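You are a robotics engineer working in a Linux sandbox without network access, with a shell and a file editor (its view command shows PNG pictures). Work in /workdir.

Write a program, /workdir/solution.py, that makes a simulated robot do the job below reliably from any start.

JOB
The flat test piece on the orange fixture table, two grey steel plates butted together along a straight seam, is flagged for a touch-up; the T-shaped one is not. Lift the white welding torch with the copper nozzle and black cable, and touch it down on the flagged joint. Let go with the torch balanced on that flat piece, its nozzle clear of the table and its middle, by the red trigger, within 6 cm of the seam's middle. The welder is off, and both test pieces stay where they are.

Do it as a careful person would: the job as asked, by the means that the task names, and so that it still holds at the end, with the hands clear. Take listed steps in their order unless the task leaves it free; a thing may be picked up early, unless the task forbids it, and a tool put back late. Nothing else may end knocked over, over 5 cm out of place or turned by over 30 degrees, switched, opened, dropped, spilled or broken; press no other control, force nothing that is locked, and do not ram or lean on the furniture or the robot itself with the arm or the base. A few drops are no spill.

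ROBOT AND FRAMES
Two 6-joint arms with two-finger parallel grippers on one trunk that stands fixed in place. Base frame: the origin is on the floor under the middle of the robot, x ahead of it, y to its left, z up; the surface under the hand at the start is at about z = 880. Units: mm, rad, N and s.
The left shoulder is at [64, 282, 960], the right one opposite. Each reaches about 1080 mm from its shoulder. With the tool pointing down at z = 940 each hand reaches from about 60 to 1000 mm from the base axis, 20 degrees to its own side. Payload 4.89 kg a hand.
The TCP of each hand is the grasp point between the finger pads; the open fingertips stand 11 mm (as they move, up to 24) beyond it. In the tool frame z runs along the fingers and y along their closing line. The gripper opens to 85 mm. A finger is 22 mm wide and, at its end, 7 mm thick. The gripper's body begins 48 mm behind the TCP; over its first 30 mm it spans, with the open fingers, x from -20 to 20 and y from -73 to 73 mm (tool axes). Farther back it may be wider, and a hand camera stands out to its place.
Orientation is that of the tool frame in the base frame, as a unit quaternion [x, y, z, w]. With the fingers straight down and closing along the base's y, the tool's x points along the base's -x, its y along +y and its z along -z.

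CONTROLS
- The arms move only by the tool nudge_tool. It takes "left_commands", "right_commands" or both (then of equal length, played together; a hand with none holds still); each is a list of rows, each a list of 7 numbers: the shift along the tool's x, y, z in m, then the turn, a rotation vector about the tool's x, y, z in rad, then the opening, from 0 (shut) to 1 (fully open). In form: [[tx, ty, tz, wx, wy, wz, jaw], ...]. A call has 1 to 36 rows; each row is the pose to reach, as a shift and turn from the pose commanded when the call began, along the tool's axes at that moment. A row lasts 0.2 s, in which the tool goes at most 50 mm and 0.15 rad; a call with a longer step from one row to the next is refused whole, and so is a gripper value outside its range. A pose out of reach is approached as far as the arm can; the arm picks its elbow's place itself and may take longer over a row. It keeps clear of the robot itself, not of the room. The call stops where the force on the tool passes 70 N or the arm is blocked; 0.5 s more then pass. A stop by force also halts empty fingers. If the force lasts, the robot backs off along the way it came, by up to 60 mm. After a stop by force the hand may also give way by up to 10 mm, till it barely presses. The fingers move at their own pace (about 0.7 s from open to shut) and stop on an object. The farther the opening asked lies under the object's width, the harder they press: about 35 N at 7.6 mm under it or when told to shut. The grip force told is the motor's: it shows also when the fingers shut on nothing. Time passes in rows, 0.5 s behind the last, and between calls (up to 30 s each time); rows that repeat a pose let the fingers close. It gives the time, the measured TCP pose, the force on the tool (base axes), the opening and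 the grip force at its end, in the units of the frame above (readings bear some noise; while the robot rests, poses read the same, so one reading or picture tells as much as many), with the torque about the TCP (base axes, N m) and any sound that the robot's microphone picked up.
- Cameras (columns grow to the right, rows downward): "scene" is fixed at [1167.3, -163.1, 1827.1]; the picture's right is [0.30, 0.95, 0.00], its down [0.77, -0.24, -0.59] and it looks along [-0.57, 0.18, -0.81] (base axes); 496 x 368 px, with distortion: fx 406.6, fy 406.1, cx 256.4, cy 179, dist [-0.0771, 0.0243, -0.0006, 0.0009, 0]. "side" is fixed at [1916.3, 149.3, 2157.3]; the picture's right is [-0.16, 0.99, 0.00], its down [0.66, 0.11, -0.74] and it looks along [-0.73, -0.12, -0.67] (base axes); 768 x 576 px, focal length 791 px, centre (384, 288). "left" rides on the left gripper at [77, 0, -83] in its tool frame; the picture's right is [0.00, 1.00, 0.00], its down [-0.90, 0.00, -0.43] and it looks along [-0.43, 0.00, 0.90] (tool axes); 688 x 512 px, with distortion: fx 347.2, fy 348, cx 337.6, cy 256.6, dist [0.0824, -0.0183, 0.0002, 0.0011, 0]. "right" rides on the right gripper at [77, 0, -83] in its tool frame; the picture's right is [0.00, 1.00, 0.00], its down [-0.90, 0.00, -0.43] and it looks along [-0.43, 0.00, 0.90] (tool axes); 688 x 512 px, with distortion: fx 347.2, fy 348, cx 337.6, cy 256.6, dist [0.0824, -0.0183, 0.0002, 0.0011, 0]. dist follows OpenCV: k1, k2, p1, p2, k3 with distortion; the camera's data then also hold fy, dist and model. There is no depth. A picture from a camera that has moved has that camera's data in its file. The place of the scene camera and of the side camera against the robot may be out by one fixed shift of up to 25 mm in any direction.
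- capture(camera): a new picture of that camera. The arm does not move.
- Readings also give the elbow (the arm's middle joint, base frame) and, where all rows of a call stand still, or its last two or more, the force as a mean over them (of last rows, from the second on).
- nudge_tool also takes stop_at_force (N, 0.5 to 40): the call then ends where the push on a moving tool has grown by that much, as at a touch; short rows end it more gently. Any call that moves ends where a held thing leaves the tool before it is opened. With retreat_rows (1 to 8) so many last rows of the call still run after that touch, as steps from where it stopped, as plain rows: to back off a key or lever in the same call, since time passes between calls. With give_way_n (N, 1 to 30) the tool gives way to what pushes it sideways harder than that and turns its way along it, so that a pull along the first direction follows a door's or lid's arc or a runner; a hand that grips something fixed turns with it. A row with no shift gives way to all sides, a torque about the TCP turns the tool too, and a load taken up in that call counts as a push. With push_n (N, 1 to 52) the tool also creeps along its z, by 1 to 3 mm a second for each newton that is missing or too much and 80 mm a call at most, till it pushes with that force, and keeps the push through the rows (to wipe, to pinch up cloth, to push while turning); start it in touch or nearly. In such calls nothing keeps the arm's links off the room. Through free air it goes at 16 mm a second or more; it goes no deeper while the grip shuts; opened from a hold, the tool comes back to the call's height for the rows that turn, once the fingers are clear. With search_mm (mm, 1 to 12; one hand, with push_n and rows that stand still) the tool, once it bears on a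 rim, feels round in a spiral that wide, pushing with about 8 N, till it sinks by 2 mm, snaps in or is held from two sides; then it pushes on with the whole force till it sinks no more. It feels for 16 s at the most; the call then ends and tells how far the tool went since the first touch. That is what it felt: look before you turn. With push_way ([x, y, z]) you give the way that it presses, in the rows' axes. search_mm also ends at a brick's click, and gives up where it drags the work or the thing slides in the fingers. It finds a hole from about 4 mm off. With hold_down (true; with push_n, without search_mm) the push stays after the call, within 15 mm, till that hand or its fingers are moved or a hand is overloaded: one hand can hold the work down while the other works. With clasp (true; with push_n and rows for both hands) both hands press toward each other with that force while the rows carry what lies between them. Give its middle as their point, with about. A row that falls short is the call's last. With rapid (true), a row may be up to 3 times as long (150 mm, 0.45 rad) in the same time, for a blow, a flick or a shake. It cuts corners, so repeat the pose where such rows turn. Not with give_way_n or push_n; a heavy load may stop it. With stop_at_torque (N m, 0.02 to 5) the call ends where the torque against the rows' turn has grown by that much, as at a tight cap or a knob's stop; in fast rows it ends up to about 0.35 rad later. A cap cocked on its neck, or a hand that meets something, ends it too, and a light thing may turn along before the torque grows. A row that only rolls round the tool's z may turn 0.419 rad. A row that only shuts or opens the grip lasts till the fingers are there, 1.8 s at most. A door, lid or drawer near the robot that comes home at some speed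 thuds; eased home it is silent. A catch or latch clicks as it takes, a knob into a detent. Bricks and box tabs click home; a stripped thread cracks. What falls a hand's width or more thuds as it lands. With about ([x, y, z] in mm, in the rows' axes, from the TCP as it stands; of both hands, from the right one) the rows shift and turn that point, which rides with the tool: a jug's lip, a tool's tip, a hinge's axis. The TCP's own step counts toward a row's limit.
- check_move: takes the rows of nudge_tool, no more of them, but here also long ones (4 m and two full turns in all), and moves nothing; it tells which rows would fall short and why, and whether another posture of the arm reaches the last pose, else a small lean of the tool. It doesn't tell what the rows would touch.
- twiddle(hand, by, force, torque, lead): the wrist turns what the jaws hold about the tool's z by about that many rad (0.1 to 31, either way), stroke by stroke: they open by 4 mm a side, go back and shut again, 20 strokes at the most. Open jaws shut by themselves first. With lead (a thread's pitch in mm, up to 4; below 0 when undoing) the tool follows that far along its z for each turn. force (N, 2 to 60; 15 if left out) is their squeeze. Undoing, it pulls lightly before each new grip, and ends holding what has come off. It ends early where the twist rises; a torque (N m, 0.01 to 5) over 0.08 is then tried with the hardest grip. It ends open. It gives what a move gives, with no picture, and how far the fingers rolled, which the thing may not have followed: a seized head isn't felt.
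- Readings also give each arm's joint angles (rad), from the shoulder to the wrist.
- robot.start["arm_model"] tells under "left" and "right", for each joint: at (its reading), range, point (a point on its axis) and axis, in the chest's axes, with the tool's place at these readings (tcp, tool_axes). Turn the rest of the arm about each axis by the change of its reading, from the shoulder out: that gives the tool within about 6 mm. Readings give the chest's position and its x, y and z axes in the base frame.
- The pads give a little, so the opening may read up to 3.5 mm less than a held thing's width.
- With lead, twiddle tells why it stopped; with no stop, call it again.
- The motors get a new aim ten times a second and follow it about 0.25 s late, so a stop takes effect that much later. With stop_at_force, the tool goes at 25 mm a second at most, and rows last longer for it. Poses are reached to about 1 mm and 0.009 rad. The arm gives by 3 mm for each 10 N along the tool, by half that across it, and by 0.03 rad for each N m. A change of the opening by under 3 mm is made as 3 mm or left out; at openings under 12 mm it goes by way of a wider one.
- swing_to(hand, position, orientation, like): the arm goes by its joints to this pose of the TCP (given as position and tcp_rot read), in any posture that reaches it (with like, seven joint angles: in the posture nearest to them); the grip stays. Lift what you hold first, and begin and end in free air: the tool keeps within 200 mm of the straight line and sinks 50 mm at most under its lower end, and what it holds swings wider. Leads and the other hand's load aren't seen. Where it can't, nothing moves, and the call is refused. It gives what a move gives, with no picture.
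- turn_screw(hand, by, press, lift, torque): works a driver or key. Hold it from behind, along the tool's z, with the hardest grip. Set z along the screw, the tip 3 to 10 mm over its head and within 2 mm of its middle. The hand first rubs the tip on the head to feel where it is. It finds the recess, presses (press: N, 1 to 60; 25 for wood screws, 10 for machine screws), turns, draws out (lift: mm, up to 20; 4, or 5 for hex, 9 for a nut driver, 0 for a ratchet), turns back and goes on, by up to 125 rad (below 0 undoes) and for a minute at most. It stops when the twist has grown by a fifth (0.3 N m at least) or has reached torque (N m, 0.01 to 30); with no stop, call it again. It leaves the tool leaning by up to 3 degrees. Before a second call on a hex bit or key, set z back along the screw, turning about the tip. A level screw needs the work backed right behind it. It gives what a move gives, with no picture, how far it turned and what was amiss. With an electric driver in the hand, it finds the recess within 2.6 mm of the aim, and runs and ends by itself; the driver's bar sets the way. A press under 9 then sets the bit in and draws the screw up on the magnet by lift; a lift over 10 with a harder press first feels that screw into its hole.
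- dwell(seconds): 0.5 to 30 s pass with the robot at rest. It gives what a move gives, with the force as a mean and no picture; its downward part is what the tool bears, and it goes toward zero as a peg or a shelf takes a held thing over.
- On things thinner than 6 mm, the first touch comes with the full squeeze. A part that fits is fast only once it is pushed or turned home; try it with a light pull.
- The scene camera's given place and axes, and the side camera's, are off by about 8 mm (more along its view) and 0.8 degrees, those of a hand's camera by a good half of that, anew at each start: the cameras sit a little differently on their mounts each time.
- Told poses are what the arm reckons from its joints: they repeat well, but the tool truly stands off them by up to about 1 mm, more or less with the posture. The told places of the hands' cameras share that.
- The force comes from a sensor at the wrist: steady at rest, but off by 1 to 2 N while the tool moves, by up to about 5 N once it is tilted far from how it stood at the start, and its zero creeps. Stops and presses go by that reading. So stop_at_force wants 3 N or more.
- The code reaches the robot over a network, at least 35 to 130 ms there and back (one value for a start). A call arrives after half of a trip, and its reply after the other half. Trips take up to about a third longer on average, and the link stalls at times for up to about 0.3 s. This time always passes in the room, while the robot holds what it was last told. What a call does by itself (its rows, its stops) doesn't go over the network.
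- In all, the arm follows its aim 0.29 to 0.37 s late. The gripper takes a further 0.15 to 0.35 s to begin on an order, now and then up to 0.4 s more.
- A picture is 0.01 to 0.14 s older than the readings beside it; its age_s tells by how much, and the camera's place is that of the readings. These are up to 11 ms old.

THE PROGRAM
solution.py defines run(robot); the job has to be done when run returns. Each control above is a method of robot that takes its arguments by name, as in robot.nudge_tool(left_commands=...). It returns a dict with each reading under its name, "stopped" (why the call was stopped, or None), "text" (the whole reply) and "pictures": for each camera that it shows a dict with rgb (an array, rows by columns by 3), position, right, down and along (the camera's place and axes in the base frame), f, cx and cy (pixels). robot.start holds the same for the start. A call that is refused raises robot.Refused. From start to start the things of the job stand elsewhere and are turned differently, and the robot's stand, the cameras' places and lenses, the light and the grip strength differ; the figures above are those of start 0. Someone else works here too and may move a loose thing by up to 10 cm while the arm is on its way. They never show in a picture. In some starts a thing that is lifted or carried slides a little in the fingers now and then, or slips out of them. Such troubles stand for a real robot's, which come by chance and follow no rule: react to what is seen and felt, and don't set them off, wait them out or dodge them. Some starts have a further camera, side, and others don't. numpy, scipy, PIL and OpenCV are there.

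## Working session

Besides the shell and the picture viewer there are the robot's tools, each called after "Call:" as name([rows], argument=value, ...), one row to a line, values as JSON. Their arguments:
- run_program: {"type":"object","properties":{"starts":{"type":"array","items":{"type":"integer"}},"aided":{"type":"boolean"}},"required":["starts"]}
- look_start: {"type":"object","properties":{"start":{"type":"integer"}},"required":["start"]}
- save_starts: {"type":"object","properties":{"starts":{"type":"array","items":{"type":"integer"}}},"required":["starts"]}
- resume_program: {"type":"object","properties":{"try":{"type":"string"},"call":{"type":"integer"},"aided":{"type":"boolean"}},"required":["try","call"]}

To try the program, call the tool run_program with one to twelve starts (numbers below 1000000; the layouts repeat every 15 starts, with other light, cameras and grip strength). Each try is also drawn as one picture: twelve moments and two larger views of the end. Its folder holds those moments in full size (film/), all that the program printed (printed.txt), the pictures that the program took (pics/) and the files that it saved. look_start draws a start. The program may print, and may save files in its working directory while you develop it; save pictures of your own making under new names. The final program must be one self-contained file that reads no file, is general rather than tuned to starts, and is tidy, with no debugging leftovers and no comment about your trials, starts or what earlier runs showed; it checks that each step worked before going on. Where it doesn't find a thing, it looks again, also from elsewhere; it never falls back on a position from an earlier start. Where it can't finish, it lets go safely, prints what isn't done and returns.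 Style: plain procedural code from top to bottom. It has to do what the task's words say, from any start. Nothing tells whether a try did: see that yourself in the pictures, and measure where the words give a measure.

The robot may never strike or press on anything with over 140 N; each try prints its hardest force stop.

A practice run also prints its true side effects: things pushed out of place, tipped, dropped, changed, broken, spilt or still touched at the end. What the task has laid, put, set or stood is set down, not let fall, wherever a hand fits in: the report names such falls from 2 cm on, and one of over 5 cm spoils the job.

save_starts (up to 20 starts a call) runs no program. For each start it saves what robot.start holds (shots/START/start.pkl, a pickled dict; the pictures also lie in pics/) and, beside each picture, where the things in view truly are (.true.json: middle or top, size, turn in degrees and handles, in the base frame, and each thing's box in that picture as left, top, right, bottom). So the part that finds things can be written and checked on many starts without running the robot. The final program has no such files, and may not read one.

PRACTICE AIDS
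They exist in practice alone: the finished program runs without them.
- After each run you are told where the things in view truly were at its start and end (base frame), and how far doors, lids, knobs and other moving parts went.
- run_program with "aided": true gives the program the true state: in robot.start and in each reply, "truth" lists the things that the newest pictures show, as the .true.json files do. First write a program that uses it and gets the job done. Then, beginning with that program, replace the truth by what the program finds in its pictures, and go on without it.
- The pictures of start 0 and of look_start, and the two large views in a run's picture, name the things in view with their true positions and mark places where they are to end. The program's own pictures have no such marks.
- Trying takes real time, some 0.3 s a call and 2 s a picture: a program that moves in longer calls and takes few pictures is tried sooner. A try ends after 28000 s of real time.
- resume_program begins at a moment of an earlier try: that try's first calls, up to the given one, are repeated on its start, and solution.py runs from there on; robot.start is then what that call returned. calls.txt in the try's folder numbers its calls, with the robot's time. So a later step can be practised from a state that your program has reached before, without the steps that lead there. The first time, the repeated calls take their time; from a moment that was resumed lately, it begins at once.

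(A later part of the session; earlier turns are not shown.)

Call:
run_program(starts=[31,32,33,35,37,38,39,40,41,43,44], aided=true)

```text
start 31: the program ran to its end; ended at 121 s after 63 calls; force stops 0; side effects: none; picture: runs/027_start31/film.png
truly, at the start (base frame, mm): welding torch middle [819.0, -163.0, 896.0], turned -50.0 degrees; butt joint test piece middle [501.0, 199.0, 884.0], turned -34.0 degrees; toggle clamp arm middle [581.0, -385.0, 1013.0], turned to -0.1 degrees (shut -3.0, open 78.0); clamp piston rod middle [490.0, -385.0, 968.0], slid to -0.1 (shut -4.0, open 50.0); steel beam workpiece middle [672.0, 265.0, 925.0], turned -90.0 degrees; T-joint test piece middle [445.0, 440.0, 902.0], turned -90.0 degrees; welding torch nozzle middle [784.0, -303.0, 896.0], turned -50.0 degrees; side pusher pad middle [757.0, 475.0, 930.0], slid to 1.0 (shut -22.0, open 3.0); side pusher pad middle [757.0, 15.0, 930.0], slid to 1.0 (shut -22.0, open 3.0); clamp piston rod middle [840.0, -385.0, 968.0], slid to -0.1 (shut -4.0, open 50.0); clamp valve lever middle [259.0, -256.0, 848.0], turned to 50.0 degrees (shut -50.0, open 50.0); side pusher pad middle [757.0, -465.0, 930.0], slid to 1.0 (shut -22.0, open 3.0); welding torch trigger middle [830.0, -125.0, 896.0], slid to -0.0 (shut 0.0, open 4.0); side pusher valve lever middle [259.0, -101.0, 848.0], turned to 50.0 degrees (shut -50.0, open 50.0)
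truly, at the end (base frame, mm): welding torch middle [483.0, 187.0, 903.0], turned -49.0 degrees; butt joint test piece middle [501.0, 199.0, 884.0], turned -34.0 degrees; toggle clamp arm middle [581.0, -385.0, 1013.0], turned to -0.1 degrees (shut -3.0, open 78.0); clamp piston rod middle [490.0, -385.0, 968.0], slid to -0.1 (shut -4.0, open 50.0); toggle clamp arm middle [581.0, 845.0, 1013.0], turned to -0.1 degrees (shut -3.0, open 78.0); clamp piston rod middle [840.0, -385.0, 968.0], slid to -0.1 (shut -4.0, open 50.0); side pusher pad middle [757.0, -465.0, 930.0], slid to 1.0 (shut -22.0, open 3.0); clamp piston rod middle [490.0, 845.0, 968.0], slid to -0.1 (shut -4.0, open 50.0); side pusher pad middle [757.0, 475.0, 930.0], slid to 1.0 (shut -22.0, open 3.0); toggle clamp arm middle [931.0, -385.0, 1013.0], turned to -0.1 degrees (shut -3.0, open 78.0); T-joint test piece middle [445.0, 440.0, 902.0], turned -90.0 degrees; side pusher pad middle [715.0, -598.0, 930.0], slid to 0.9 (shut -22.0, open 3.0); clamp piston rod middle [840.0, 845.0, 968.0], slid to -0.1 (shut -4.0, open 50.0); end pusher pad middle [637.0, -665.0, 929.0], slid to 0.8 (shut -22.0, open 3.0); side pusher pad middle [757.0, 920.0, 930.0], slid to 1.0 (shut -22.0, open 3.0); toggle clamp arm middle [931.0, 845.0, 1013.0], turned to -0.1 degrees (shut -3.0, open 78.0)
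truly, parts that move: toggle clamp arm turns from -3 (shut) to 78 (open) degrees: -0.1 at the start, -0.1 to -0.1 on the way, -0.1 at the end; clamp piston rod slides from -4 (shut) to 50 (open) mm: -0.1 at the start, -0.1 to -0.1 on the way, -0.1 at the end; side pusher pad slides from -22 (shut) to 3 (open) mm: 1 at the start, 0.8 to 1 on the way, 1 at the end; clamp valve lever turns from -50 (shut) to 50 (open) degrees: 50 at the start, 50 to 50 on the way, 50 at the end; welding torch trigger slides from 0 (shut) to 4 (open) mm: -0 at the start, -0 to -0 on the way, -0 at the end; side pusher valve lever turns from -50 (shut) to 50 (open) degrees: 50 at the start, 50 to 50 on the way, 50 at the end; toggle clamp arm turns from -3 (shut) to 78 (open) degrees: -0.1 at the start, -0.1 to -0.1 on the way, -0.1 at the end; toggle clamp arm turns from -3 (shut) to 78 (open) degrees: -0.1 at the start, -0.1 to -0.1 on the way, -0.1 at the end

start 32: the program ran to its end; ended at 220 s after 122 calls; force stops 0; side effects: none; picture: runs/027_start32/film.png
truly, at the start (base frame, mm): welding torch middle [869.0, -214.0, 896.0], turned -50.0 degrees; butt joint test piece middle [545.0, 58.0, 884.0], turned -132.0 degrees; toggle clamp arm middle [630.0, -435.0, 1013.0], turned to -0.1 degrees (shut -3.0, open 78.0); clamp piston rod middle [540.0, -435.0, 968.0], slid to -0.1 (shut -4.0, open 50.0); steel beam workpiece middle [722.0, 215.0, 925.0], turned -90.0 degrees; T-joint test piece middle [495.0, 390.0, 902.0], turned -90.0 degrees; side pusher valve lever middle [309.0, -151.0, 848.0], turned to 50.0 degrees (shut -50.0, open 50.0); clamp valve lever middle [309.0, -306.0, 848.0], turned to 50.0 degrees (shut -50.0, open 50.0);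 side pusher pad middle [807.0, -35.0, 930.0], slid to 1.0 (shut -22.0, open 3.0)
truly, at the end (base frame, mm): welding torch middle [525.0, 51.0, 898.0], turned -54.0 degrees; butt joint test piece middle [545.0, 58.0, 884.0], turned -132.0 degrees; toggle clamp arm middle [630.0, -435.0, 1013.0], turned to -0.1 degrees (shut -3.0, open 78.0); toggle clamp arm middle [631.0, 795.0, 1013.0], turned to -0.1 degrees (shut -3.0, open 78.0); clamp piston rod middle [540.0, -435.0, 968.0], slid to -0.1 (shut -4.0, open 50.0); clamp piston rod middle [540.0, 795.0, 968.0], slid to -0.1 (shut -4.0, open 50.0); clamp piston rod middle [890.0, -435.0, 968.0], slid to -0.1 (shut -4.0, open 50.0); side pusher pad middle [807.0, -515.0, 930.0], slid to 1.0 (shut -22.0, open 3.0); side pusher pad middle [807.0, 425.0, 930.0], slid to 1.0 (shut -22.0, open 3.0); T-joint test piece middle [495.0, 390.0, 902.0], turned -90.0 degrees; welding torch nozzle middle [484.0, -87.0, 894.0], turned -54.0 degrees; clamp piston rod middle [890.0, 795.0, 968.0], slid to -0.1 (shut -4.0, open 50.0); side pusher pad middle [807.0, 870.0, 930.0], slid to 1.0 (shut -22.0, open 3.0); toggle clamp arm middle [980.0, -435.0, 1013.0], turned to -0.1 degrees (shut -3.0, open 78.0); side pusher pad middle [765.0, -648.0, 930.0], slid to 0.9 (shut -22.0, open 3.0); side pusher pad middle [807.0, -35.0, 930.0], slid to 1.0 (shut -22.0, open 3.0)
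truly, parts that move: toggle clamp arm turns from -3 (shut) to 78 (open) degrees: -0.1 at the start, -0.1 to -0.1 on the way, -0.1 at the end; clamp piston rod slides from -4 (shut) to 50 (open) mm: -0.1 at the start, -0.1 to -0.1 on the way, -0.1 at the end; side pusher valve lever turns from -50 (shut) to 50 (open) degrees: 50 at the start, 50 to 50 on the way, 50 at the end; clamp valve lever turns from -50 (shut) to 50 (open) degrees: 50 at the start, 50 to 50 on the way, 50 at the end; side pusher pad slides from -22 (shut) to 3 (open) mm: 1 at the start, 0.9 to 1 on the way, 1 at the end; toggle clamp arm turns from -3 (shut) to 78 (open) degrees: -0.1 at the start, -0.1 to -0.1 on the way, -0.1 at the end; toggle clamp arm turns from -3 (shut) to 78 (open) degrees: -0.1 at the start, -0.1 to -0.1 on the way, -0.1 at the end; welding torch trigger slides from 0 (shut) to 4 (open) mm: -0 at the start, -0 to -0 on the way, -0 at the end

start 33: the program ran to its end; ended at 68 s after 34 calls; force stops 0; side effects: torch was dropped, not set down; picture: runs/027_start33/film.png
truly, at the start (base frame, mm): welding torch middle [869.0, -264.0, 896.0], turned -50.0 degrees; butt joint test piece middle [508.0, -63.0, 884.0], turned 33.0 degrees; toggle clamp arm middle [630.0, -485.0, 1013.0], turned to -0.1 degrees (shut -3.0, open 78.0); clamp piston rod middle [540.0, -485.0, 968.0], slid to -0.1 (shut -4.0, open 50.0); steel beam workpiece middle [722.0, 165.0, 925.0], turned -90.0 degrees; welding torch nozzle middle [834.0, -403.0, 896.0], turned -50.0 degrees; side pusher pad middle [807.0, -565.0, 930.0], slid to 1.0 (shut -22.0, open 3.0); clamp piston rod middle [890.0, -485.0, 968.0], slid to -0.1 (shut -4.0, open 50.0); T-joint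 test piece middle [495.0, 340.0, 902.0], turned -90.0 degrees; clamp valve lever middle [309.0, -356.0, 848.0], turned to 50.0 degrees (shut -50.0, open 50.0); side pusher pad middle [807.0, -85.0, 930.0], slid to 1.0 (shut -22.0, open 3.0); welding torch trigger middle [880.0, -225.0, 896.0], slid to -0.0 (shut 0.0, open 4.0); side pusher valve lever middle [309.0, -201.0, 848.0], turned to 50.0 degrees (shut -50.0, open 50.0)
truly, at the end (base frame, mm): welding torch middle [354.0, -19.0, 914.0], turned -146.0 degrees; butt joint test piece middle [510.0, -64.0, 884.0], turned 34.0 degrees; side pusher pad middle [807.0, -85.0, 930.0], slid to 1.0 (shut -22.0, open 3.0); steel beam workpiece middle [1072.0, 165.0, 925.0], turned -90.0 degrees; toggle clamp arm middle [630.0, -485.0, 1013.0], turned to -0.1 degrees (shut -3.0, open 78.0); side pusher pad middle [1157.0, -85.0, 930.0], slid to 1.0 (shut -22.0, open 3.0); torch cable middle [1151.0, 59.0, 869.0]; clamp piston rod middle [540.0, -485.0, 968.0], slid to -0.1 (shut -4.0, open 50.0); steel beam workpiece middle [722.0, 165.0, 925.0], turned -90.0 degrees; clamp piston rod middle [890.0, -485.0, 968.0], slid to -0.1 (shut -4.0, open 50.0); side pusher pad middle [807.0, -565.0, 930.0], slid to 1.0 (shut -22.0, open 3.0); side pusher pad middle [1157.0, 375.0, 930.0], slid to 1.0 (shut -22.0, open 3.0)
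truly, parts that move: toggle clamp arm turns from -3 (shut) to 78 (open) degrees: -0.1 at the start, -0.1 to -0.1 on the way, -0.1 at the end; clamp piston rod slides from -4 (shut) to 50 (open) mm: -0.1 at the start, -0.1 to -0.1 on the way, -0.1 at the end; side pusher pad slides from -22 (shut) to 3 (open) mm: 1 at the start, 0.9 to 1 on the way, 1 at the end; clamp valve lever turns from -50 (shut) to 50 (open) degrees: 50 at the start, 50 to 50 on the way, 50 at the end; welding torch trigger slides from 0 (shut) to 4 (open) mm: -0 at the start, -0 to -0 on the way, -0 at the end; side pusher valve lever turns from -50 (shut) to 50 (open) degrees: 50 at the start, 50 to 50 on the way, 50 at the end; toggle clamp arm turns from -3 (shut) to 78 (open) degrees: -0.1 at the start, -0.1 to -0.1 on the way, -0.1 at the end; toggle clamp arm turns from -3 (shut) to 78 (open) degrees: -0.1 at the start, -0.1 to -0.1 on the way, -0.1 at the end

start 35: the program ran to its end; ended at 130 s after 72 calls; force stops 0; side effects: none; picture: runs/027_start35/film.png
truly, at the start (base frame, mm): welding torch middle [869.0, -214.0, 896.0], turned -50.0 degrees; butt joint test piece middle [550.0, 171.0, 884.0], turned -162.0 degrees; steel beam workpiece middle [722.0, 215.0, 925.0], turned -90.0 degrees; T-joint test piece middle [495.0, 390.0, 902.0], turned -90.0 degrees; clamp piston rod middle [540.0, -435.0, 968.0], slid to -0.1 (shut -4.0, open 50.0); toggle clamp arm middle [630.0, -435.0, 1013.0], turned to -0.1 degrees (shut -3.0, open 78.0); side pusher valve lever middle [309.0, -151.0, 848.0], turned to 50.0 degrees (shut -50.0, open 50.0); clamp valve lever middle [309.0, -306.0, 848.0], turned to 50.0 degrees (shut -50.0, open 50.0);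 side pusher pad middle [807.0, 425.0, 930.0], slid to 1.0 (shut -22.0, open 3.0); side pusher pad middle [807.0, -35.0, 930.0], slid to 1.0 (shut -22.0, open 3.0); welding torch nozzle middle [834.0, -353.0, 896.0], turned -50.0 degrees; welding torch trigger middle [880.0, -175.0, 896.0], slid to -0.0 (shut 0.0, open 4.0); end pusher valve lever middle [309.0, -499.0, 848.0], turned to -50.0 degrees (shut -50.0, open 50.0)
truly, at the end (base frame, mm): welding torch middle [531.0, 160.0, 904.0], turned -49.0 degrees; butt joint test piece middle [550.0, 171.0, 884.0], turned -162.0 degrees; toggle clamp arm middle [630.0, -435.0, 1013.0], turned to -0.1 degrees (shut -3.0, open 78.0); toggle clamp arm middle [631.0, 795.0, 1013.0], turned to -0.1 degrees (shut -3.0, open 78.0); clamp piston rod middle [540.0, -435.0, 968.0], slid to -0.1 (shut -4.0, open 50.0); clamp piston rod middle [540.0, 795.0, 968.0], slid to -0.1 (shut -4.0, open 50.0); clamp piston rod middle [890.0, -435.0, 968.0], slid to -0.1 (shut -4.0, open 50.0); side pusher pad middle [807.0, -515.0, 930.0], slid to 1.0 (shut -22.0, open 3.0); side pusher pad middle [807.0, 425.0, 930.0], slid to 1.0 (shut -22.0, open 3.0); T-joint test piece middle [495.0, 390.0, 902.0], turned -90.0 degrees; side pusher pad middle [807.0, 870.0, 930.0], slid to 1.0 (shut -22.0, open 3.0); toggle clamp arm middle [980.0, -435.0, 1013.0], turned to -0.1 degrees (shut -3.0, open 78.0); side pusher pad middle [765.0, -648.0, 930.0], slid to 0.9 (shut -22.0, open 3.0); side pusher pad middle [807.0, -35.0, 930.0], slid to 1.0 (shut -22.0, open 3.0)
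truly, parts that move: clamp piston rod slides from -4 (shut) to 50 (open) mm: -0.1 at the start, -0.1 to -0.1 on the way, -0.1 at the end; toggle clamp arm turns from -3 (shut) to 78 (open) degrees: -0.1 at the start, -0.1 to -0.1 on the way, -0.1 at the end; side pusher valve lever turns from -50 (shut) to 50 (open) degrees: 50 at the start, 50 to 50 on the way, 50 at the end; clamp valve lever turns from -50 (shut) to 50 (open) degrees: 50 at the start, 50 to 50 on the way, 50 at the end; side pusher pad slides from -22 (shut) to 3 (open) mm: 1 at the start, 0.8 to 1 on the way, 1 at the end; welding torch trigger slides from 0 (shut) to 4 (open) mm: -0 at the start, -0 to -0 on the way, -0 at the end; end pusher valve lever turns from -50 (shut) to 50 (open) degrees: -50 at the start, -50 to -50 on the way, -50 at the end; toggle clamp arm turns from -3 (shut) to 78 (open) degrees: -0.1 at the start, -0.1 to -0.1 on the way, -0.1 at the end

start 37: the program ran to its end; ended at 141 s after 78 calls; force stops 0; side effects: none; picture: runs/027_start37/film.png
truly, at the start (base frame, mm): welding torch middle [869.0, -164.0, 896.0], turned -50.0 degrees; butt joint test piece middle [562.0, 271.0, 884.0], turned -100.0 degrees; clamp piston rod middle [540.0, -385.0, 968.0], slid to -0.1 (shut -4.0, open 50.0); end pusher valve lever middle [309.0, -449.0, 848.0], turned to -50.0 degrees (shut -50.0, open 50.0); toggle clamp arm middle [631.0, -385.0, 1013.0], turned to -0.1 degrees (shut -3.0, open 78.0); T-joint test piece middle [495.0, 440.0, 902.0], turned -90.0 degrees; steel beam workpiece middle [722.0, 265.0, 925.0], turned -90.0 degrees; end pusher pad middle [687.0, -665.0, 929.0], slid to 0.8 (shut -22.0, open 3.0); side pusher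 pad middle [765.0, -598.0, 930.0], slid to 0.9 (shut -22.0, open 3.0); clamp valve lever middle [309.0, -256.0, 848.0], turned to 50.0 degrees (shut -50.0, open 50.0); side pusher pad middle [807.0, 475.0, 930.0], slid to 1.0 (shut -22.0, open 3.0)
truly, at the end (base frame, mm): welding torch middle [545.0, 258.0, 903.0], turned -46.0 degrees; butt joint test piece middle [562.0, 271.0, 884.0], turned -100.0 degrees; toggle clamp arm middle [631.0, -385.0, 1013.0], turned to -0.1 degrees (shut -3.0, open 78.0); clamp piston rod middle [540.0, -385.0, 968.0], slid to -0.1 (shut -4.0, open 50.0); toggle clamp arm middle [631.0, 845.0, 1013.0], turned to -0.1 degrees (shut -3.0, open 78.0); clamp piston rod middle [540.0, 845.0, 968.0], slid to -0.1 (shut -4.0, open 50.0); side pusher pad middle [807.0, -465.0, 930.0], slid to 1.0 (shut -22.0, open 3.0); side pusher pad middle [807.0, 475.0, 930.0], slid to 1.0 (shut -22.0, open 3.0); T-joint test piece middle [495.0, 440.0, 902.0], turned -90.0 degrees; clamp piston rod middle [890.0, -385.0, 968.0], slid to -0.1 (shut -4.0, open 50.0); side pusher pad middle [765.0, -598.0, 930.0], slid to 0.9 (shut -22.0, open 3.0); toggle clamp arm middle [981.0, -385.0, 1013.0], turned to -0.1 degrees (shut -3.0, open 78.0); end pusher pad middle [687.0, -665.0, 929.0], slid to 0.8 (shut -22.0, open 3.0); welding torch trigger middle [553.0, 297.0, 904.0], slid to -0.0 (shut 0.0, open 4.0)
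truly, parts that move: clamp piston rod slides from -4 (shut) to 50 (open) mm: -0.1 at the start, -0.1 to -0.1 on the way, -0.1 at the end; end pusher valve lever turns from -50 (shut) to 50 (open) degrees: -50 at the start, -50 to -50 on the way, -50 at the end; toggle clamp arm turns from -3 (shut) to 78 (open) degrees: -0.1 at the start, -0.1 to -0.1 on the way, -0.1 at the end; end pusher pad slides from -22 (shut) to 3 (open) mm: 0.8 at the start, 0.8 to 0.8 on the way, 0.8 at the end; side pusher pad slides from -22 (shut) to 3 (open) mm: 0.9 at the start, 0.9 to 1 on the way, 0.9 at the end; clamp valve lever turns from -50 (shut) to 50 (open) degrees: 50 at the start, 50 to 50 on the way, 50 at the end; toggle clamp arm turns from -3 (shut) to 78 (open) degrees: -0.1 at the start, -0.1 to -0.1 on the way, -0.1 at the end; toggle clamp arm turns from -3 (shut) to 78 (open) degrees: -0.1 at the start, -0.1 to -0.1 on the way, -0.1 at the end

start 38: the program ran to its end; ended at 123 s after 63 calls; force stops 0; side effects: none; picture: runs/027_start38/film.png
truly, at the start (base frame, mm): welding torch middle [869.0, -263.0, 896.0], turned -50.0 degrees; butt joint test piece middle [471.0, 11.0, 884.0], turned 36.0 degrees; toggle clamp arm middle [631.0, -485.0, 1013.0], turned to -0.1 degrees (shut -3.0, open 78.0); clamp piston rod middle [540.0, -485.0, 968.0], slid to -0.1 (shut -4.0, open 50.0); steel beam workpiece middle [721.0, 165.0, 925.0], turned -90.0 degrees; T-joint test piece middle [495.0, 340.0, 902.0], turned -90.0 degrees; welding torch nozzle middle [834.0, -403.0, 896.0], turned -50.0 degrees; clamp piston rod middle [890.0, -485.0, 968.0], slid to -0.1 (shut -4.0, open 50.0); side pusher pad middle [807.0, 375.0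, 930.0], slid to 1.0 (shut -22.0, open 3.0); side pusher pad middle [765.0, -698.0, 930.0], slid to 0.9 (shut -22.0, open 3.0); side pusher pad middle [807.0, -85.0, 930.0], slid to 1.0 (shut -22.0, open 3.0); clamp valve lever middle [309.0, -356.0, 848.0], turned to 50.0 degrees (shut -50.0, open 50.0); toggle clamp arm middle [981.0, -485.0, 1013.0], turned to -0.1 degrees (shut -3.0, open 78.0); welding torch trigger middle [880.0, -225.0, 896.0], slid to -0.0 (shut 0.0, open 4.0); end pusher pad middle [687.0, -765.0, 929.0], slid to 0.8 (shut -22.0, open 3.0); end pusher valve lever middle [309.0, -549.0, 848.0], turned to -50.0 degrees (shut -50.0, open 50.0)
truly, at the end (base frame, mm): welding torch middle [448.0, 3.0, 903.0], turned -68.0 degrees; butt joint test piece middle [471.0, 11.0, 884.0], turned 36.0 degrees; toggle clamp arm middle [631.0, 745.0, 1013.0], turned to -0.1 degrees (shut -3.0, open 78.0); toggle clamp arm middle [631.0, -485.0, 1013.0], turned to -0.1 degrees (shut -3.0, open 78.0); clamp piston rod middle [540.0, 745.0, 968.0], slid to -0.1 (shut -4.0, open 50.0); clamp piston rod middle [540.0, -485.0, 968.0], slid to -0.1 (shut -4.0, open 50.0); clamp piston rod middle [890.0, -485.0, 968.0], slid to -0.1 (shut -4.0, open 50.0); side pusher pad middle [807.0, -565.0, 930.0], slid to 1.0 (shut -22.0, open 3.0); side pusher pad middle [807.0, -85.0, 930.0], slid to 1.0 (shut -22.0, open 3.0); side pusher pad middle [807.0, 375.0, 930.0], slid to 1.0 (shut -22.0, open 3.0); T-joint test piece middle [495.0, 340.0, 902.0], turned -90.0 degrees; welding torch nozzle middle [371.0, -119.0, 895.0], turned -68.0 degrees
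truly, parts that move: toggle clamp arm turns from -3 (shut) to 78 (open) degrees: -0.1 at the start, -0.1 to -0.1 on the way, -0.1 at the end; clamp piston rod slides from -4 (shut) to 50 (open) mm: -0.1 at the start, -0.1 to -0.1 on the way, -0.1 at the end; side pusher pad slides from -22 (shut) to 3 (open) mm: 1 at the start, 0.9 to 1 on the way, 1 at the end; clamp valve lever turns from -50 (shut) to 50 (open) degrees: 50 at the start, 50 to 50 on the way, 50 at the end; toggle clamp arm turns from -3 (shut) to 78 (open) degrees: -0.1 at the start, -0.1 to -0.1 on the way, -0.1 at the end; welding torch trigger slides from 0 (shut) to 4 (open) mm: -0 at the start, -0 to -0 on the way, -0 at the end; end pusher pad slides from -22 (shut) to 3 (open) mm: 0.8 at the start, 0.8 to 0.8 on the way, 0.8 at the end; end pusher valve lever turns from -50 (shut) to 50 (open) degrees: -50 at the start, -50 to -50 on the way, -50 at the end

start 39: the program ran to its end; ended at 219 s after 120 calls; force stops 0; side effects: none; picture: runs/027_start39/film.png
truly, at the start (base frame, mm): welding torch middle [819.0, -213.0, 896.0], turned -50.0 degrees; butt joint test piece middle [517.0, 48.0, 884.0], turned 79.0 degrees; steel beam workpiece middle [672.0, 215.0, 925.0], turned -90.0 degrees; toggle clamp arm middle [580.0, -435.0, 1013.0], turned to -0.1 degrees (shut -3.0, open 78.0); clamp piston rod middle [490.0, -435.0, 968.0], slid to -0.1 (shut -4.0, open 50.0); T-joint test piece middle [445.0, 390.0, 902.0], turned -90.0 degrees; side pusher pad middle [757.0, -35.0, 930.0], slid to 1.0 (shut -22.0, open 3.0); clamp valve lever middle [259.0, -306.0, 848.0], turned to 50.0 degrees (shut -50.0, open 50.0); welding torch nozzle middle [784.0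, -353.0, 896.0], turned -50.0 degrees; side pusher valve lever middle [259.0, -151.0, 848.0], turned to 50.0 degrees (shut -50.0, open 50.0); welding torch trigger middle [830.0, -175.0, 896.0], slid to -0.0 (shut 0.0, open 4.0); clamp piston rod middle [840.0, -435.0, 968.0], slid to -0.1 (shut -4.0, open 50.0); side pusher pad middle [757.0, -515.0, 930.0], slid to 1.0 (shut -22.0, open 3.0)
truly, at the end (base frame, mm): welding torch middle [498.0, 70.0, 896.0], turned -50.0 degrees; butt joint test piece middle [517.0, 48.0, 884.0], turned 79.0 degrees; toggle clamp arm middle [580.0, -435.0, 1013.0], turned to -0.1 degrees (shut -3.0, open 78.0); clamp piston rod middle [490.0, -435.0, 968.0], slid to -0.1 (shut -4.0, open 50.0); clamp piston rod middle [840.0, -435.0, 968.0], slid to -0.1 (shut -4.0, open 50.0); side pusher pad middle [757.0, -515.0, 930.0], slid to 1.0 (shut -22.0, open 3.0); toggle clamp arm middle [930.0, -435.0, 1013.0], turned to -0.1 degrees (shut -3.0, open 78.0); T-joint test piece middle [445.0, 390.0, 902.0], turned -90.0 degrees; welding torch nozzle middle [468.0, -71.0, 896.0], turned -50.0 degrees; side pusher pad middle [757.0, -35.0, 930.0], slid to 1.0 (shut -22.0, open 3.0); side pusher pad middle [715.0, -648.0, 930.0], slid to 0.9 (shut -22.0, open 3.0)
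truly, parts that move: toggle clamp arm turns from -3 (shut) to 78 (open) degrees: -0.1 at the start, -0.1 to -0.1 on the way, -0.1 at the end; clamp piston rod slides from -4 (shut) to 50 (open) mm: -0.1 at the start, -0.1 to -0.1 on the way, -0.1 at the end; side pusher pad slides from -22 (shut) to 3 (open) mm: 1 at the start, 0.9 to 1 on the way, 0.9 at the end; clamp valve lever turns from -50 (shut) to 50 (open) degrees: 50 at the start, 50 to 50 on the way, 50 at the end; side pusher valve lever turns from -50 (shut) to 50 (open) degrees: 50 at the start, 50 to 50 on the way, 50 at the end; welding torch trigger slides from 0 (shut) to 4 (open) mm: -0 at the start, -0 to -0 on the way, -0 at the end; toggle clamp arm turns from -3 (shut) to 78 (open) degrees: -0.1 at the start, -0.1 to -0.1 on the way, -0.1 at the end; toggle clamp arm turns from -3 (shut) to 78 (open) degrees: -0.1 at the start, -0.1 to -0.1 on the way, -0.1 at the end

start 40: the program ran to its end; ended at 116 s after 60 calls; force stops 0; side effects: none; picture: runs/027_start40/film.png
truly, at the start (base frame, mm): welding torch middle [869.0, -163.0, 896.0], turned -50.0 degrees; butt joint test piece middle [536.0, 279.0, 884.0], turned 3.0 degrees; toggle clamp arm middle [631.0, -385.0, 1013.0], turned to -0.1 degrees (shut -3.0, open 78.0); T-joint test piece middle [495.0, 440.0, 902.0], turned -90.0 degrees; clamp piston rod middle [540.0, -385.0, 968.0], slid to -0.1 (shut -4.0, open 50.0); steel beam workpiece middle [721.0, 265.0, 925.0], turned -90.0 degrees; side pusher pad middle [807.0, 15.0, 930.0], slid to 1.0 (shut -22.0, open 3.0); side pusher valve lever middle [309.0, -101.0, 848.0], turned to 50.0 degrees (shut -50.0, open 50.0); clamp valve lever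 middle [309.0, -256.0, 848.0], turned to 50.0 degrees (shut -50.0, open 50.0); welding torch nozzle middle [834.0, -303.0, 896.0], turned -50.0 degrees; welding torch trigger middle [880.0, -125.0, 896.0], slid to -0.0 (shut 0.0, open 4.0); side pusher pad middle [807.0, 475.0, 930.0], slid to 1.0 (shut -22.0, open 3.0)
truly, at the end (base frame, mm): welding torch middle [520.0, 269.0, 904.0], turned -51.0 degrees; butt joint test piece middle [536.0, 279.0, 884.0], turned 3.0 degrees; toggle clamp arm middle [631.0, -385.0, 1013.0], turned to -0.1 degrees (shut -3.0, open 78.0); clamp piston rod middle [540.0, -385.0, 968.0], slid to -0.1 (shut -4.0, open 50.0); toggle clamp arm middle [631.0, 845.0, 1013.0], turned to -0.1 degrees (shut -3.0, open 78.0); clamp piston rod middle [540.0, 845.0, 968.0], slid to -0.1 (shut -4.0, open 50.0); side pusher pad middle [807.0, -465.0, 930.0], slid to 1.0 (shut -22.0, open 3.0); clamp piston rod middle [890.0, -385.0, 968.0], slid to -0.1 (shut -4.0, open 50.0); T-joint test piece middle [495.0, 440.0, 902.0], turned -90.0 degrees; side pusher pad middle [765.0, -598.0, 930.0], slid to 0.9 (shut -22.0, open 3.0); toggle clamp arm middle [981.0, -385.0, 1013.0], turned to -0.1 degrees (shut -3.0, open 78.0); clamp piston rod middle [890.0, 845.0, 968.0], slid to -0.1 (shut -4.0, open 50.0); welding torch trigger middle [531.0, 307.0, 905.0], slid to -0.0 (shut 0.0, open 4.0); end pusher pad middle [687.0, -665.0, 929.0], slid to 0.8 (shut -22.0, open 3.0)
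truly, parts that move: toggle clamp arm turns from -3 (shut) to 78 (open) degrees: -0.1 at the start, -0.1 to -0.1 on the way, -0.1 at the end; clamp piston rod slides from -4 (shut) to 50 (open) mm: -0.1 at the start, -0.1 to -0.1 on the way, -0.1 at the end; side pusher pad slides from -22 (shut) to 3 (open) mm: 1 at the start, 0.8 to 1 on the way, 0.9 at the end; side pusher valve lever turns from -50 (shut) to 50 (open) degrees: 50 at the start, 50 to 50 on the way, 50 at the end; clamp valve lever turns from -50 (shut) to 50 (open) degrees: 50 at the start, 50 to 50 on the way, 50 at the end; welding torch trigger slides from 0 (shut) to 4 (open) mm: -0 at the start, -0 to -0 on the way, -0 at the end; toggle clamp arm turns from -3 (shut) to 78 (open) degrees: -0.1 at the start, -0.1 to -0.1 on the way, -0.1 at the end; toggle clamp arm turns from -3 (shut) to 78 (open) degrees: -0.1 at the start, -0.1 to -0.1 on the way, -0.1 at the end

start 41: the program ran to its end; ended at 113 s after 58 calls; force stops 0; side effects: none; picture: runs/027_start41/film.png
truly, at the start (base frame, mm): welding torch middle [869.0, -264.0, 896.0], turned -50.0 degrees; butt joint test piece middle [472.0, 115.0, 884.0], turned 58.0 degrees; steel beam workpiece middle [722.0, 165.0, 925.0], turned -90.0 degrees; T-joint test piece middle [495.0, 340.0, 902.0], turned -90.0 degrees; clamp piston rod middle [540.0, -485.0, 968.0], slid to -0.1 (shut -4.0, open 50.0); toggle clamp arm middle [630.0, -485.0, 1013.0], turned to -0.1 degrees (shut -3.0, open 78.0); side pusher valve lever middle [309.0, -201.0, 848.0], turned to 50.0 degrees (shut -50.0, open 50.0); clamp valve lever middle [309.0, -356.0, 848.0], turned to 50.0 degrees (shut -50.0, open 50.0);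 side pusher pad middle [807.0, -85.0, 930.0], slid to 1.0 (shut -22.0, open 3.0); side pusher pad middle [807.0, 375.0, 930.0], slid to 1.0 (shut -22.0, open 3.0); welding torch trigger middle [880.0, -225.0, 896.0], slid to -0.0 (shut 0.0, open 4.0); welding torch nozzle middle [834.0, -403.0, 896.0], turned -50.0 degrees
truly, at the end (base frame, mm): welding torch middle [457.0, 116.0, 903.0], turned -65.0 degrees; butt joint test piece middle [472.0, 115.0, 884.0], turned 58.0 degrees; toggle clamp arm middle [631.0, 745.0, 1013.0], turned to -0.1 degrees (shut -3.0, open 78.0); toggle clamp arm middle [630.0, -485.0, 1013.0], turned to -0.1 degrees (shut -3.0, open 78.0); clamp piston rod middle [540.0, 745.0, 968.0], slid to -0.1 (shut -4.0, open 50.0); clamp piston rod middle [540.0, -485.0, 968.0], slid to -0.1 (shut -4.0, open 50.0); clamp piston rod middle [890.0, -485.0, 968.0], slid to -0.1 (shut -4.0, open 50.0); side pusher pad middle [807.0, -565.0, 930.0], slid to 1.0 (shut -22.0, open 3.0); side pusher pad middle [807.0, 375.0, 930.0], slid to 1.0 (shut -22.0, open 3.0); side pusher pad middle [807.0, -85.0, 930.0], slid to 1.0 (shut -22.0, open 3.0); T-joint test piece middle [495.0, 340.0, 902.0], turned -90.0 degrees
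truly, parts that move: clamp piston rod slides from -4 (shut) to 50 (open) mm: -0.1 at the start, -0.1 to -0.1 on the way, -0.1 at the end; toggle clamp arm turns from -3 (shut) to 78 (open) degrees: -0.1 at the start, -0.1 to -0.1 on the way, -0.1 at the end; side pusher valve lever turns from -50 (shut) to 50 (open) degrees: 50 at the start, 50 to 50 on the way, 50 at the end; clamp valve lever turns from -50 (shut) to 50 (open) degrees: 50 at the start, 50 to 50 on the way, 50 at the end; side pusher pad slides from -22 (shut) to 3 (open) mm: 1 at the start, 0.9 to 1 on the way, 1 at the end; welding torch trigger slides from 0 (shut) to 4 (open) mm: -0 at the start, -0 to -0 on the way, -0 at the end; toggle clamp arm turns from -3 (shut) to 78 (open) degrees: -0.1 at the start, -0.1 to -0.1 on the way, -0.1 at the end; toggle clamp arm turns from -3 (shut) to 78 (open) degrees: -0.1 at the start, -0.1 to -0.1 on the way, -0.1 at the end

start 43: the program ran to its end; ended at 207 s after 116 calls; force stops 0; side effects: none; picture: runs/027_start43/film.png
truly, at the start (base frame, mm): welding torch middle [869.0, -163.0, 896.0], turned -50.0 degrees; butt joint test piece middle [503.0, 180.0, 884.0], turned -20.0 degrees; steel beam workpiece middle [721.0, 265.0, 925.0], turned -90.0 degrees; toggle clamp arm middle [631.0, -385.0, 1013.0], turned to -0.1 degrees (shut -3.0, open 78.0); clamp piston rod middle [540.0, -385.0, 968.0], slid to -0.1 (shut -4.0, open 50.0); T-joint test piece middle [495.0, 440.0, 902.0], turned -90.0 degrees; side pusher valve lever middle [309.0, -101.0, 848.0], turned to 50.0 degrees (shut -50.0, open 50.0); side pusher pad middle [807.0, 15.0, 930.0], slid to 1.0 (shut -22.0, open 3.0); clamp valve lever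 middle [309.0, -256.0, 848.0], turned to 50.0 degrees (shut -50.0, open 50.0); welding torch nozzle middle [834.0, -303.0, 896.0], turned -50.0 degrees; side pusher pad middle [807.0, 475.0, 930.0], slid to 1.0 (shut -22.0, open 3.0); welding torch trigger middle [880.0, -125.0, 896.0], slid to -0.0 (shut 0.0, open 4.0)
truly, at the end (base frame, mm): welding torch middle [482.0, 177.0, 903.0], turned -60.0 degrees; butt joint test piece middle [503.0, 180.0, 884.0], turned -20.0 degrees; toggle clamp arm middle [631.0, -385.0, 1013.0], turned to -0.1 degrees (shut -3.0, open 78.0); clamp piston rod middle [540.0, -385.0, 968.0], slid to -0.1 (shut -4.0, open 50.0); toggle clamp arm middle [631.0, 845.0, 1013.0], turned to -0.1 degrees (shut -3.0, open 78.0); clamp piston rod middle [540.0, 845.0, 968.0], slid to -0.1 (shut -4.0, open 50.0); side pusher pad middle [807.0, -465.0, 930.0], slid to 1.0 (shut -22.0, open 3.0); side pusher pad middle [807.0, 475.0, 930.0], slid to 1.0 (shut -22.0, open 3.0); T-joint test piece middle [495.0, 440.0, 902.0], turned -90.0 degrees; clamp piston rod middle [890.0, -385.0, 968.0], slid to -0.1 (shut -4.0, open 50.0); side pusher pad middle [765.0, -598.0, 930.0], slid to 0.9 (shut -22.0, open 3.0); toggle clamp arm middle [981.0, -385.0, 1013.0], turned to -0.1 degrees (shut -3.0, open 78.0); end pusher pad middle [687.0, -665.0, 929.0], slid to 0.8 (shut -22.0, open 3.0)
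truly, parts that move: toggle clamp arm turns from -3 (shut) to 78 (open) degrees: -0.1 at the start, -0.1 to -0.1 on the way, -0.1 at the end; clamp piston rod slides from -4 (shut) to 50 (open) mm: -0.1 at the start, -0.1 to -0.1 on the way, -0.1 at the end; side pusher valve lever turns from -50 (shut) to 50 (open) degrees: 50 at the start, 50 to 50 on the way, 50 at the end; side pusher pad slides from -22 (shut) to 3 (open) mm: 1 at the start, 0.9 to 1 on the way, 0.9 at the end; clamp valve lever turns from -50 (shut) to 50 (open) degrees: 50 at the start, 50 to 50 on the way, 50 at the end; welding torch trigger slides from 0 (shut) to 4 (open) mm: -0 at the start, -0 to -0 on the way, -0 at the end; toggle clamp arm turns from -3 (shut) to 78 (open) degrees: -0.1 at the start, -0.1 to -0.1 on the way, -0.1 at the end; toggle clamp arm turns from -3 (shut) to 78 (open) degrees: -0.1 at the start, -0.1 to -0.1 on the way, -0.1 at the end

start 44: the program ran to its end; ended at 223 s after 122 calls; force stops 0; side effects: none; picture: runs/027_start44/film.png
truly, at the start (base frame, mm): welding torch middle [869.0, -213.0, 896.0], turned -50.0 degrees; butt joint test piece middle [481.0, 28.0, 884.0], turned 21.0 degrees; steel beam workpiece middle [721.0, 215.0, 925.0], turned -90.0 degrees; clamp piston rod middle [540.0, -435.0, 968.0], slid to -0.1 (shut -4.0, open 50.0); toggle clamp arm middle [631.0, -435.0, 1013.0], turned to -0.1 degrees (shut -3.0, open 78.0); T-joint test piece middle [495.0, 390.0, 902.0], turned -90.0 degrees; clamp valve lever middle [309.0, -306.0, 848.0], turned to 50.0 degrees (shut -50.0, open 50.0); side pusher pad middle [807.0, 425.0, 930.0], slid to 1.0 (shut -22.0, open 3.0); side pusher pad middle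 [807.0, -35.0, 930.0], slid to 1.0 (shut -22.0, open 3.0); side pusher valve lever middle [309.0, -151.0, 848.0], turned to 50.0 degrees (shut -50.0, open 50.0); end pusher valve lever middle [309.0, -499.0, 848.0], turned to -50.0 degrees (shut -50.0, open 50.0)
truly, at the end (base frame, mm): welding torch middle [461.0, 23.0, 901.0], turned -66.0 degrees; butt joint test piece middle [481.0, 28.0, 884.0], turned 21.0 degrees; toggle clamp arm middle [631.0, -435.0, 1013.0], turned to -0.1 degrees (shut -3.0, open 78.0); toggle clamp arm middle [631.0, 795.0, 1013.0], turned to -0.1 degrees (shut -3.0, open 78.0); clamp piston rod middle [540.0, -435.0, 968.0], slid to -0.1 (shut -4.0, open 50.0); clamp piston rod middle [540.0, 795.0, 968.0], slid to -0.1 (shut -4.0, open 50.0); clamp piston rod middle [890.0, -435.0, 968.0], slid to -0.1 (shut -4.0, open 50.0); side pusher pad middle [807.0, -515.0, 930.0], slid to 1.0 (shut -22.0, open 3.0); side pusher pad middle [807.0, 425.0, 930.0], slid to 1.0 (shut -22.0, open 3.0); T-joint test piece middle [495.0, 390.0, 902.0], turned -90.0 degrees; welding torch nozzle middle [388.0, -102.0, 896.0], turned -66.0 degrees; toggle clamp arm middle [981.0, -435.0, 1013.0], turned to -0.1 degrees (shut -3.0, open 78.0)
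truly, parts that move: clamp piston rod slides from -4 (shut) to 50 (open) mm: -0.1 at the start, -0.1 to -0.1 on the way, -0.1 at the end; toggle clamp arm turns from -3 (shut) to 78 (open) degrees: -0.1 at the start, -0.1 to -0.1 on the way, -0.1 at the end; clamp valve lever turns from -50 (shut) to 50 (open) degrees: 50 at the start, 50 to 50 on the way, 50 at the end; side pusher pad slides from -22 (shut) to 3 (open) mm: 1 at the start, 0.9 to 1 on the way, 1 at the end; side pusher valve lever turns from -50 (shut) to 50 (open) degrees: 50 at the start, 50 to 50 on the way, 50 at the end; end pusher valve lever turns from -50 (shut) to 50 (open) degrees: -50 at the start, -50 to -50 on the way, -50 at the end; toggle clamp arm turns from -3 (shut) to 78 (open) degrees: -0.1 at the start, -0.1 to -0.1 on the way, -0.1 at the end; toggle clamp arm turns from -3 (shut) to 78 (open) degrees: -0.1 at the start, -0.1 to -0.1 on the way, -0.1 at the end
```

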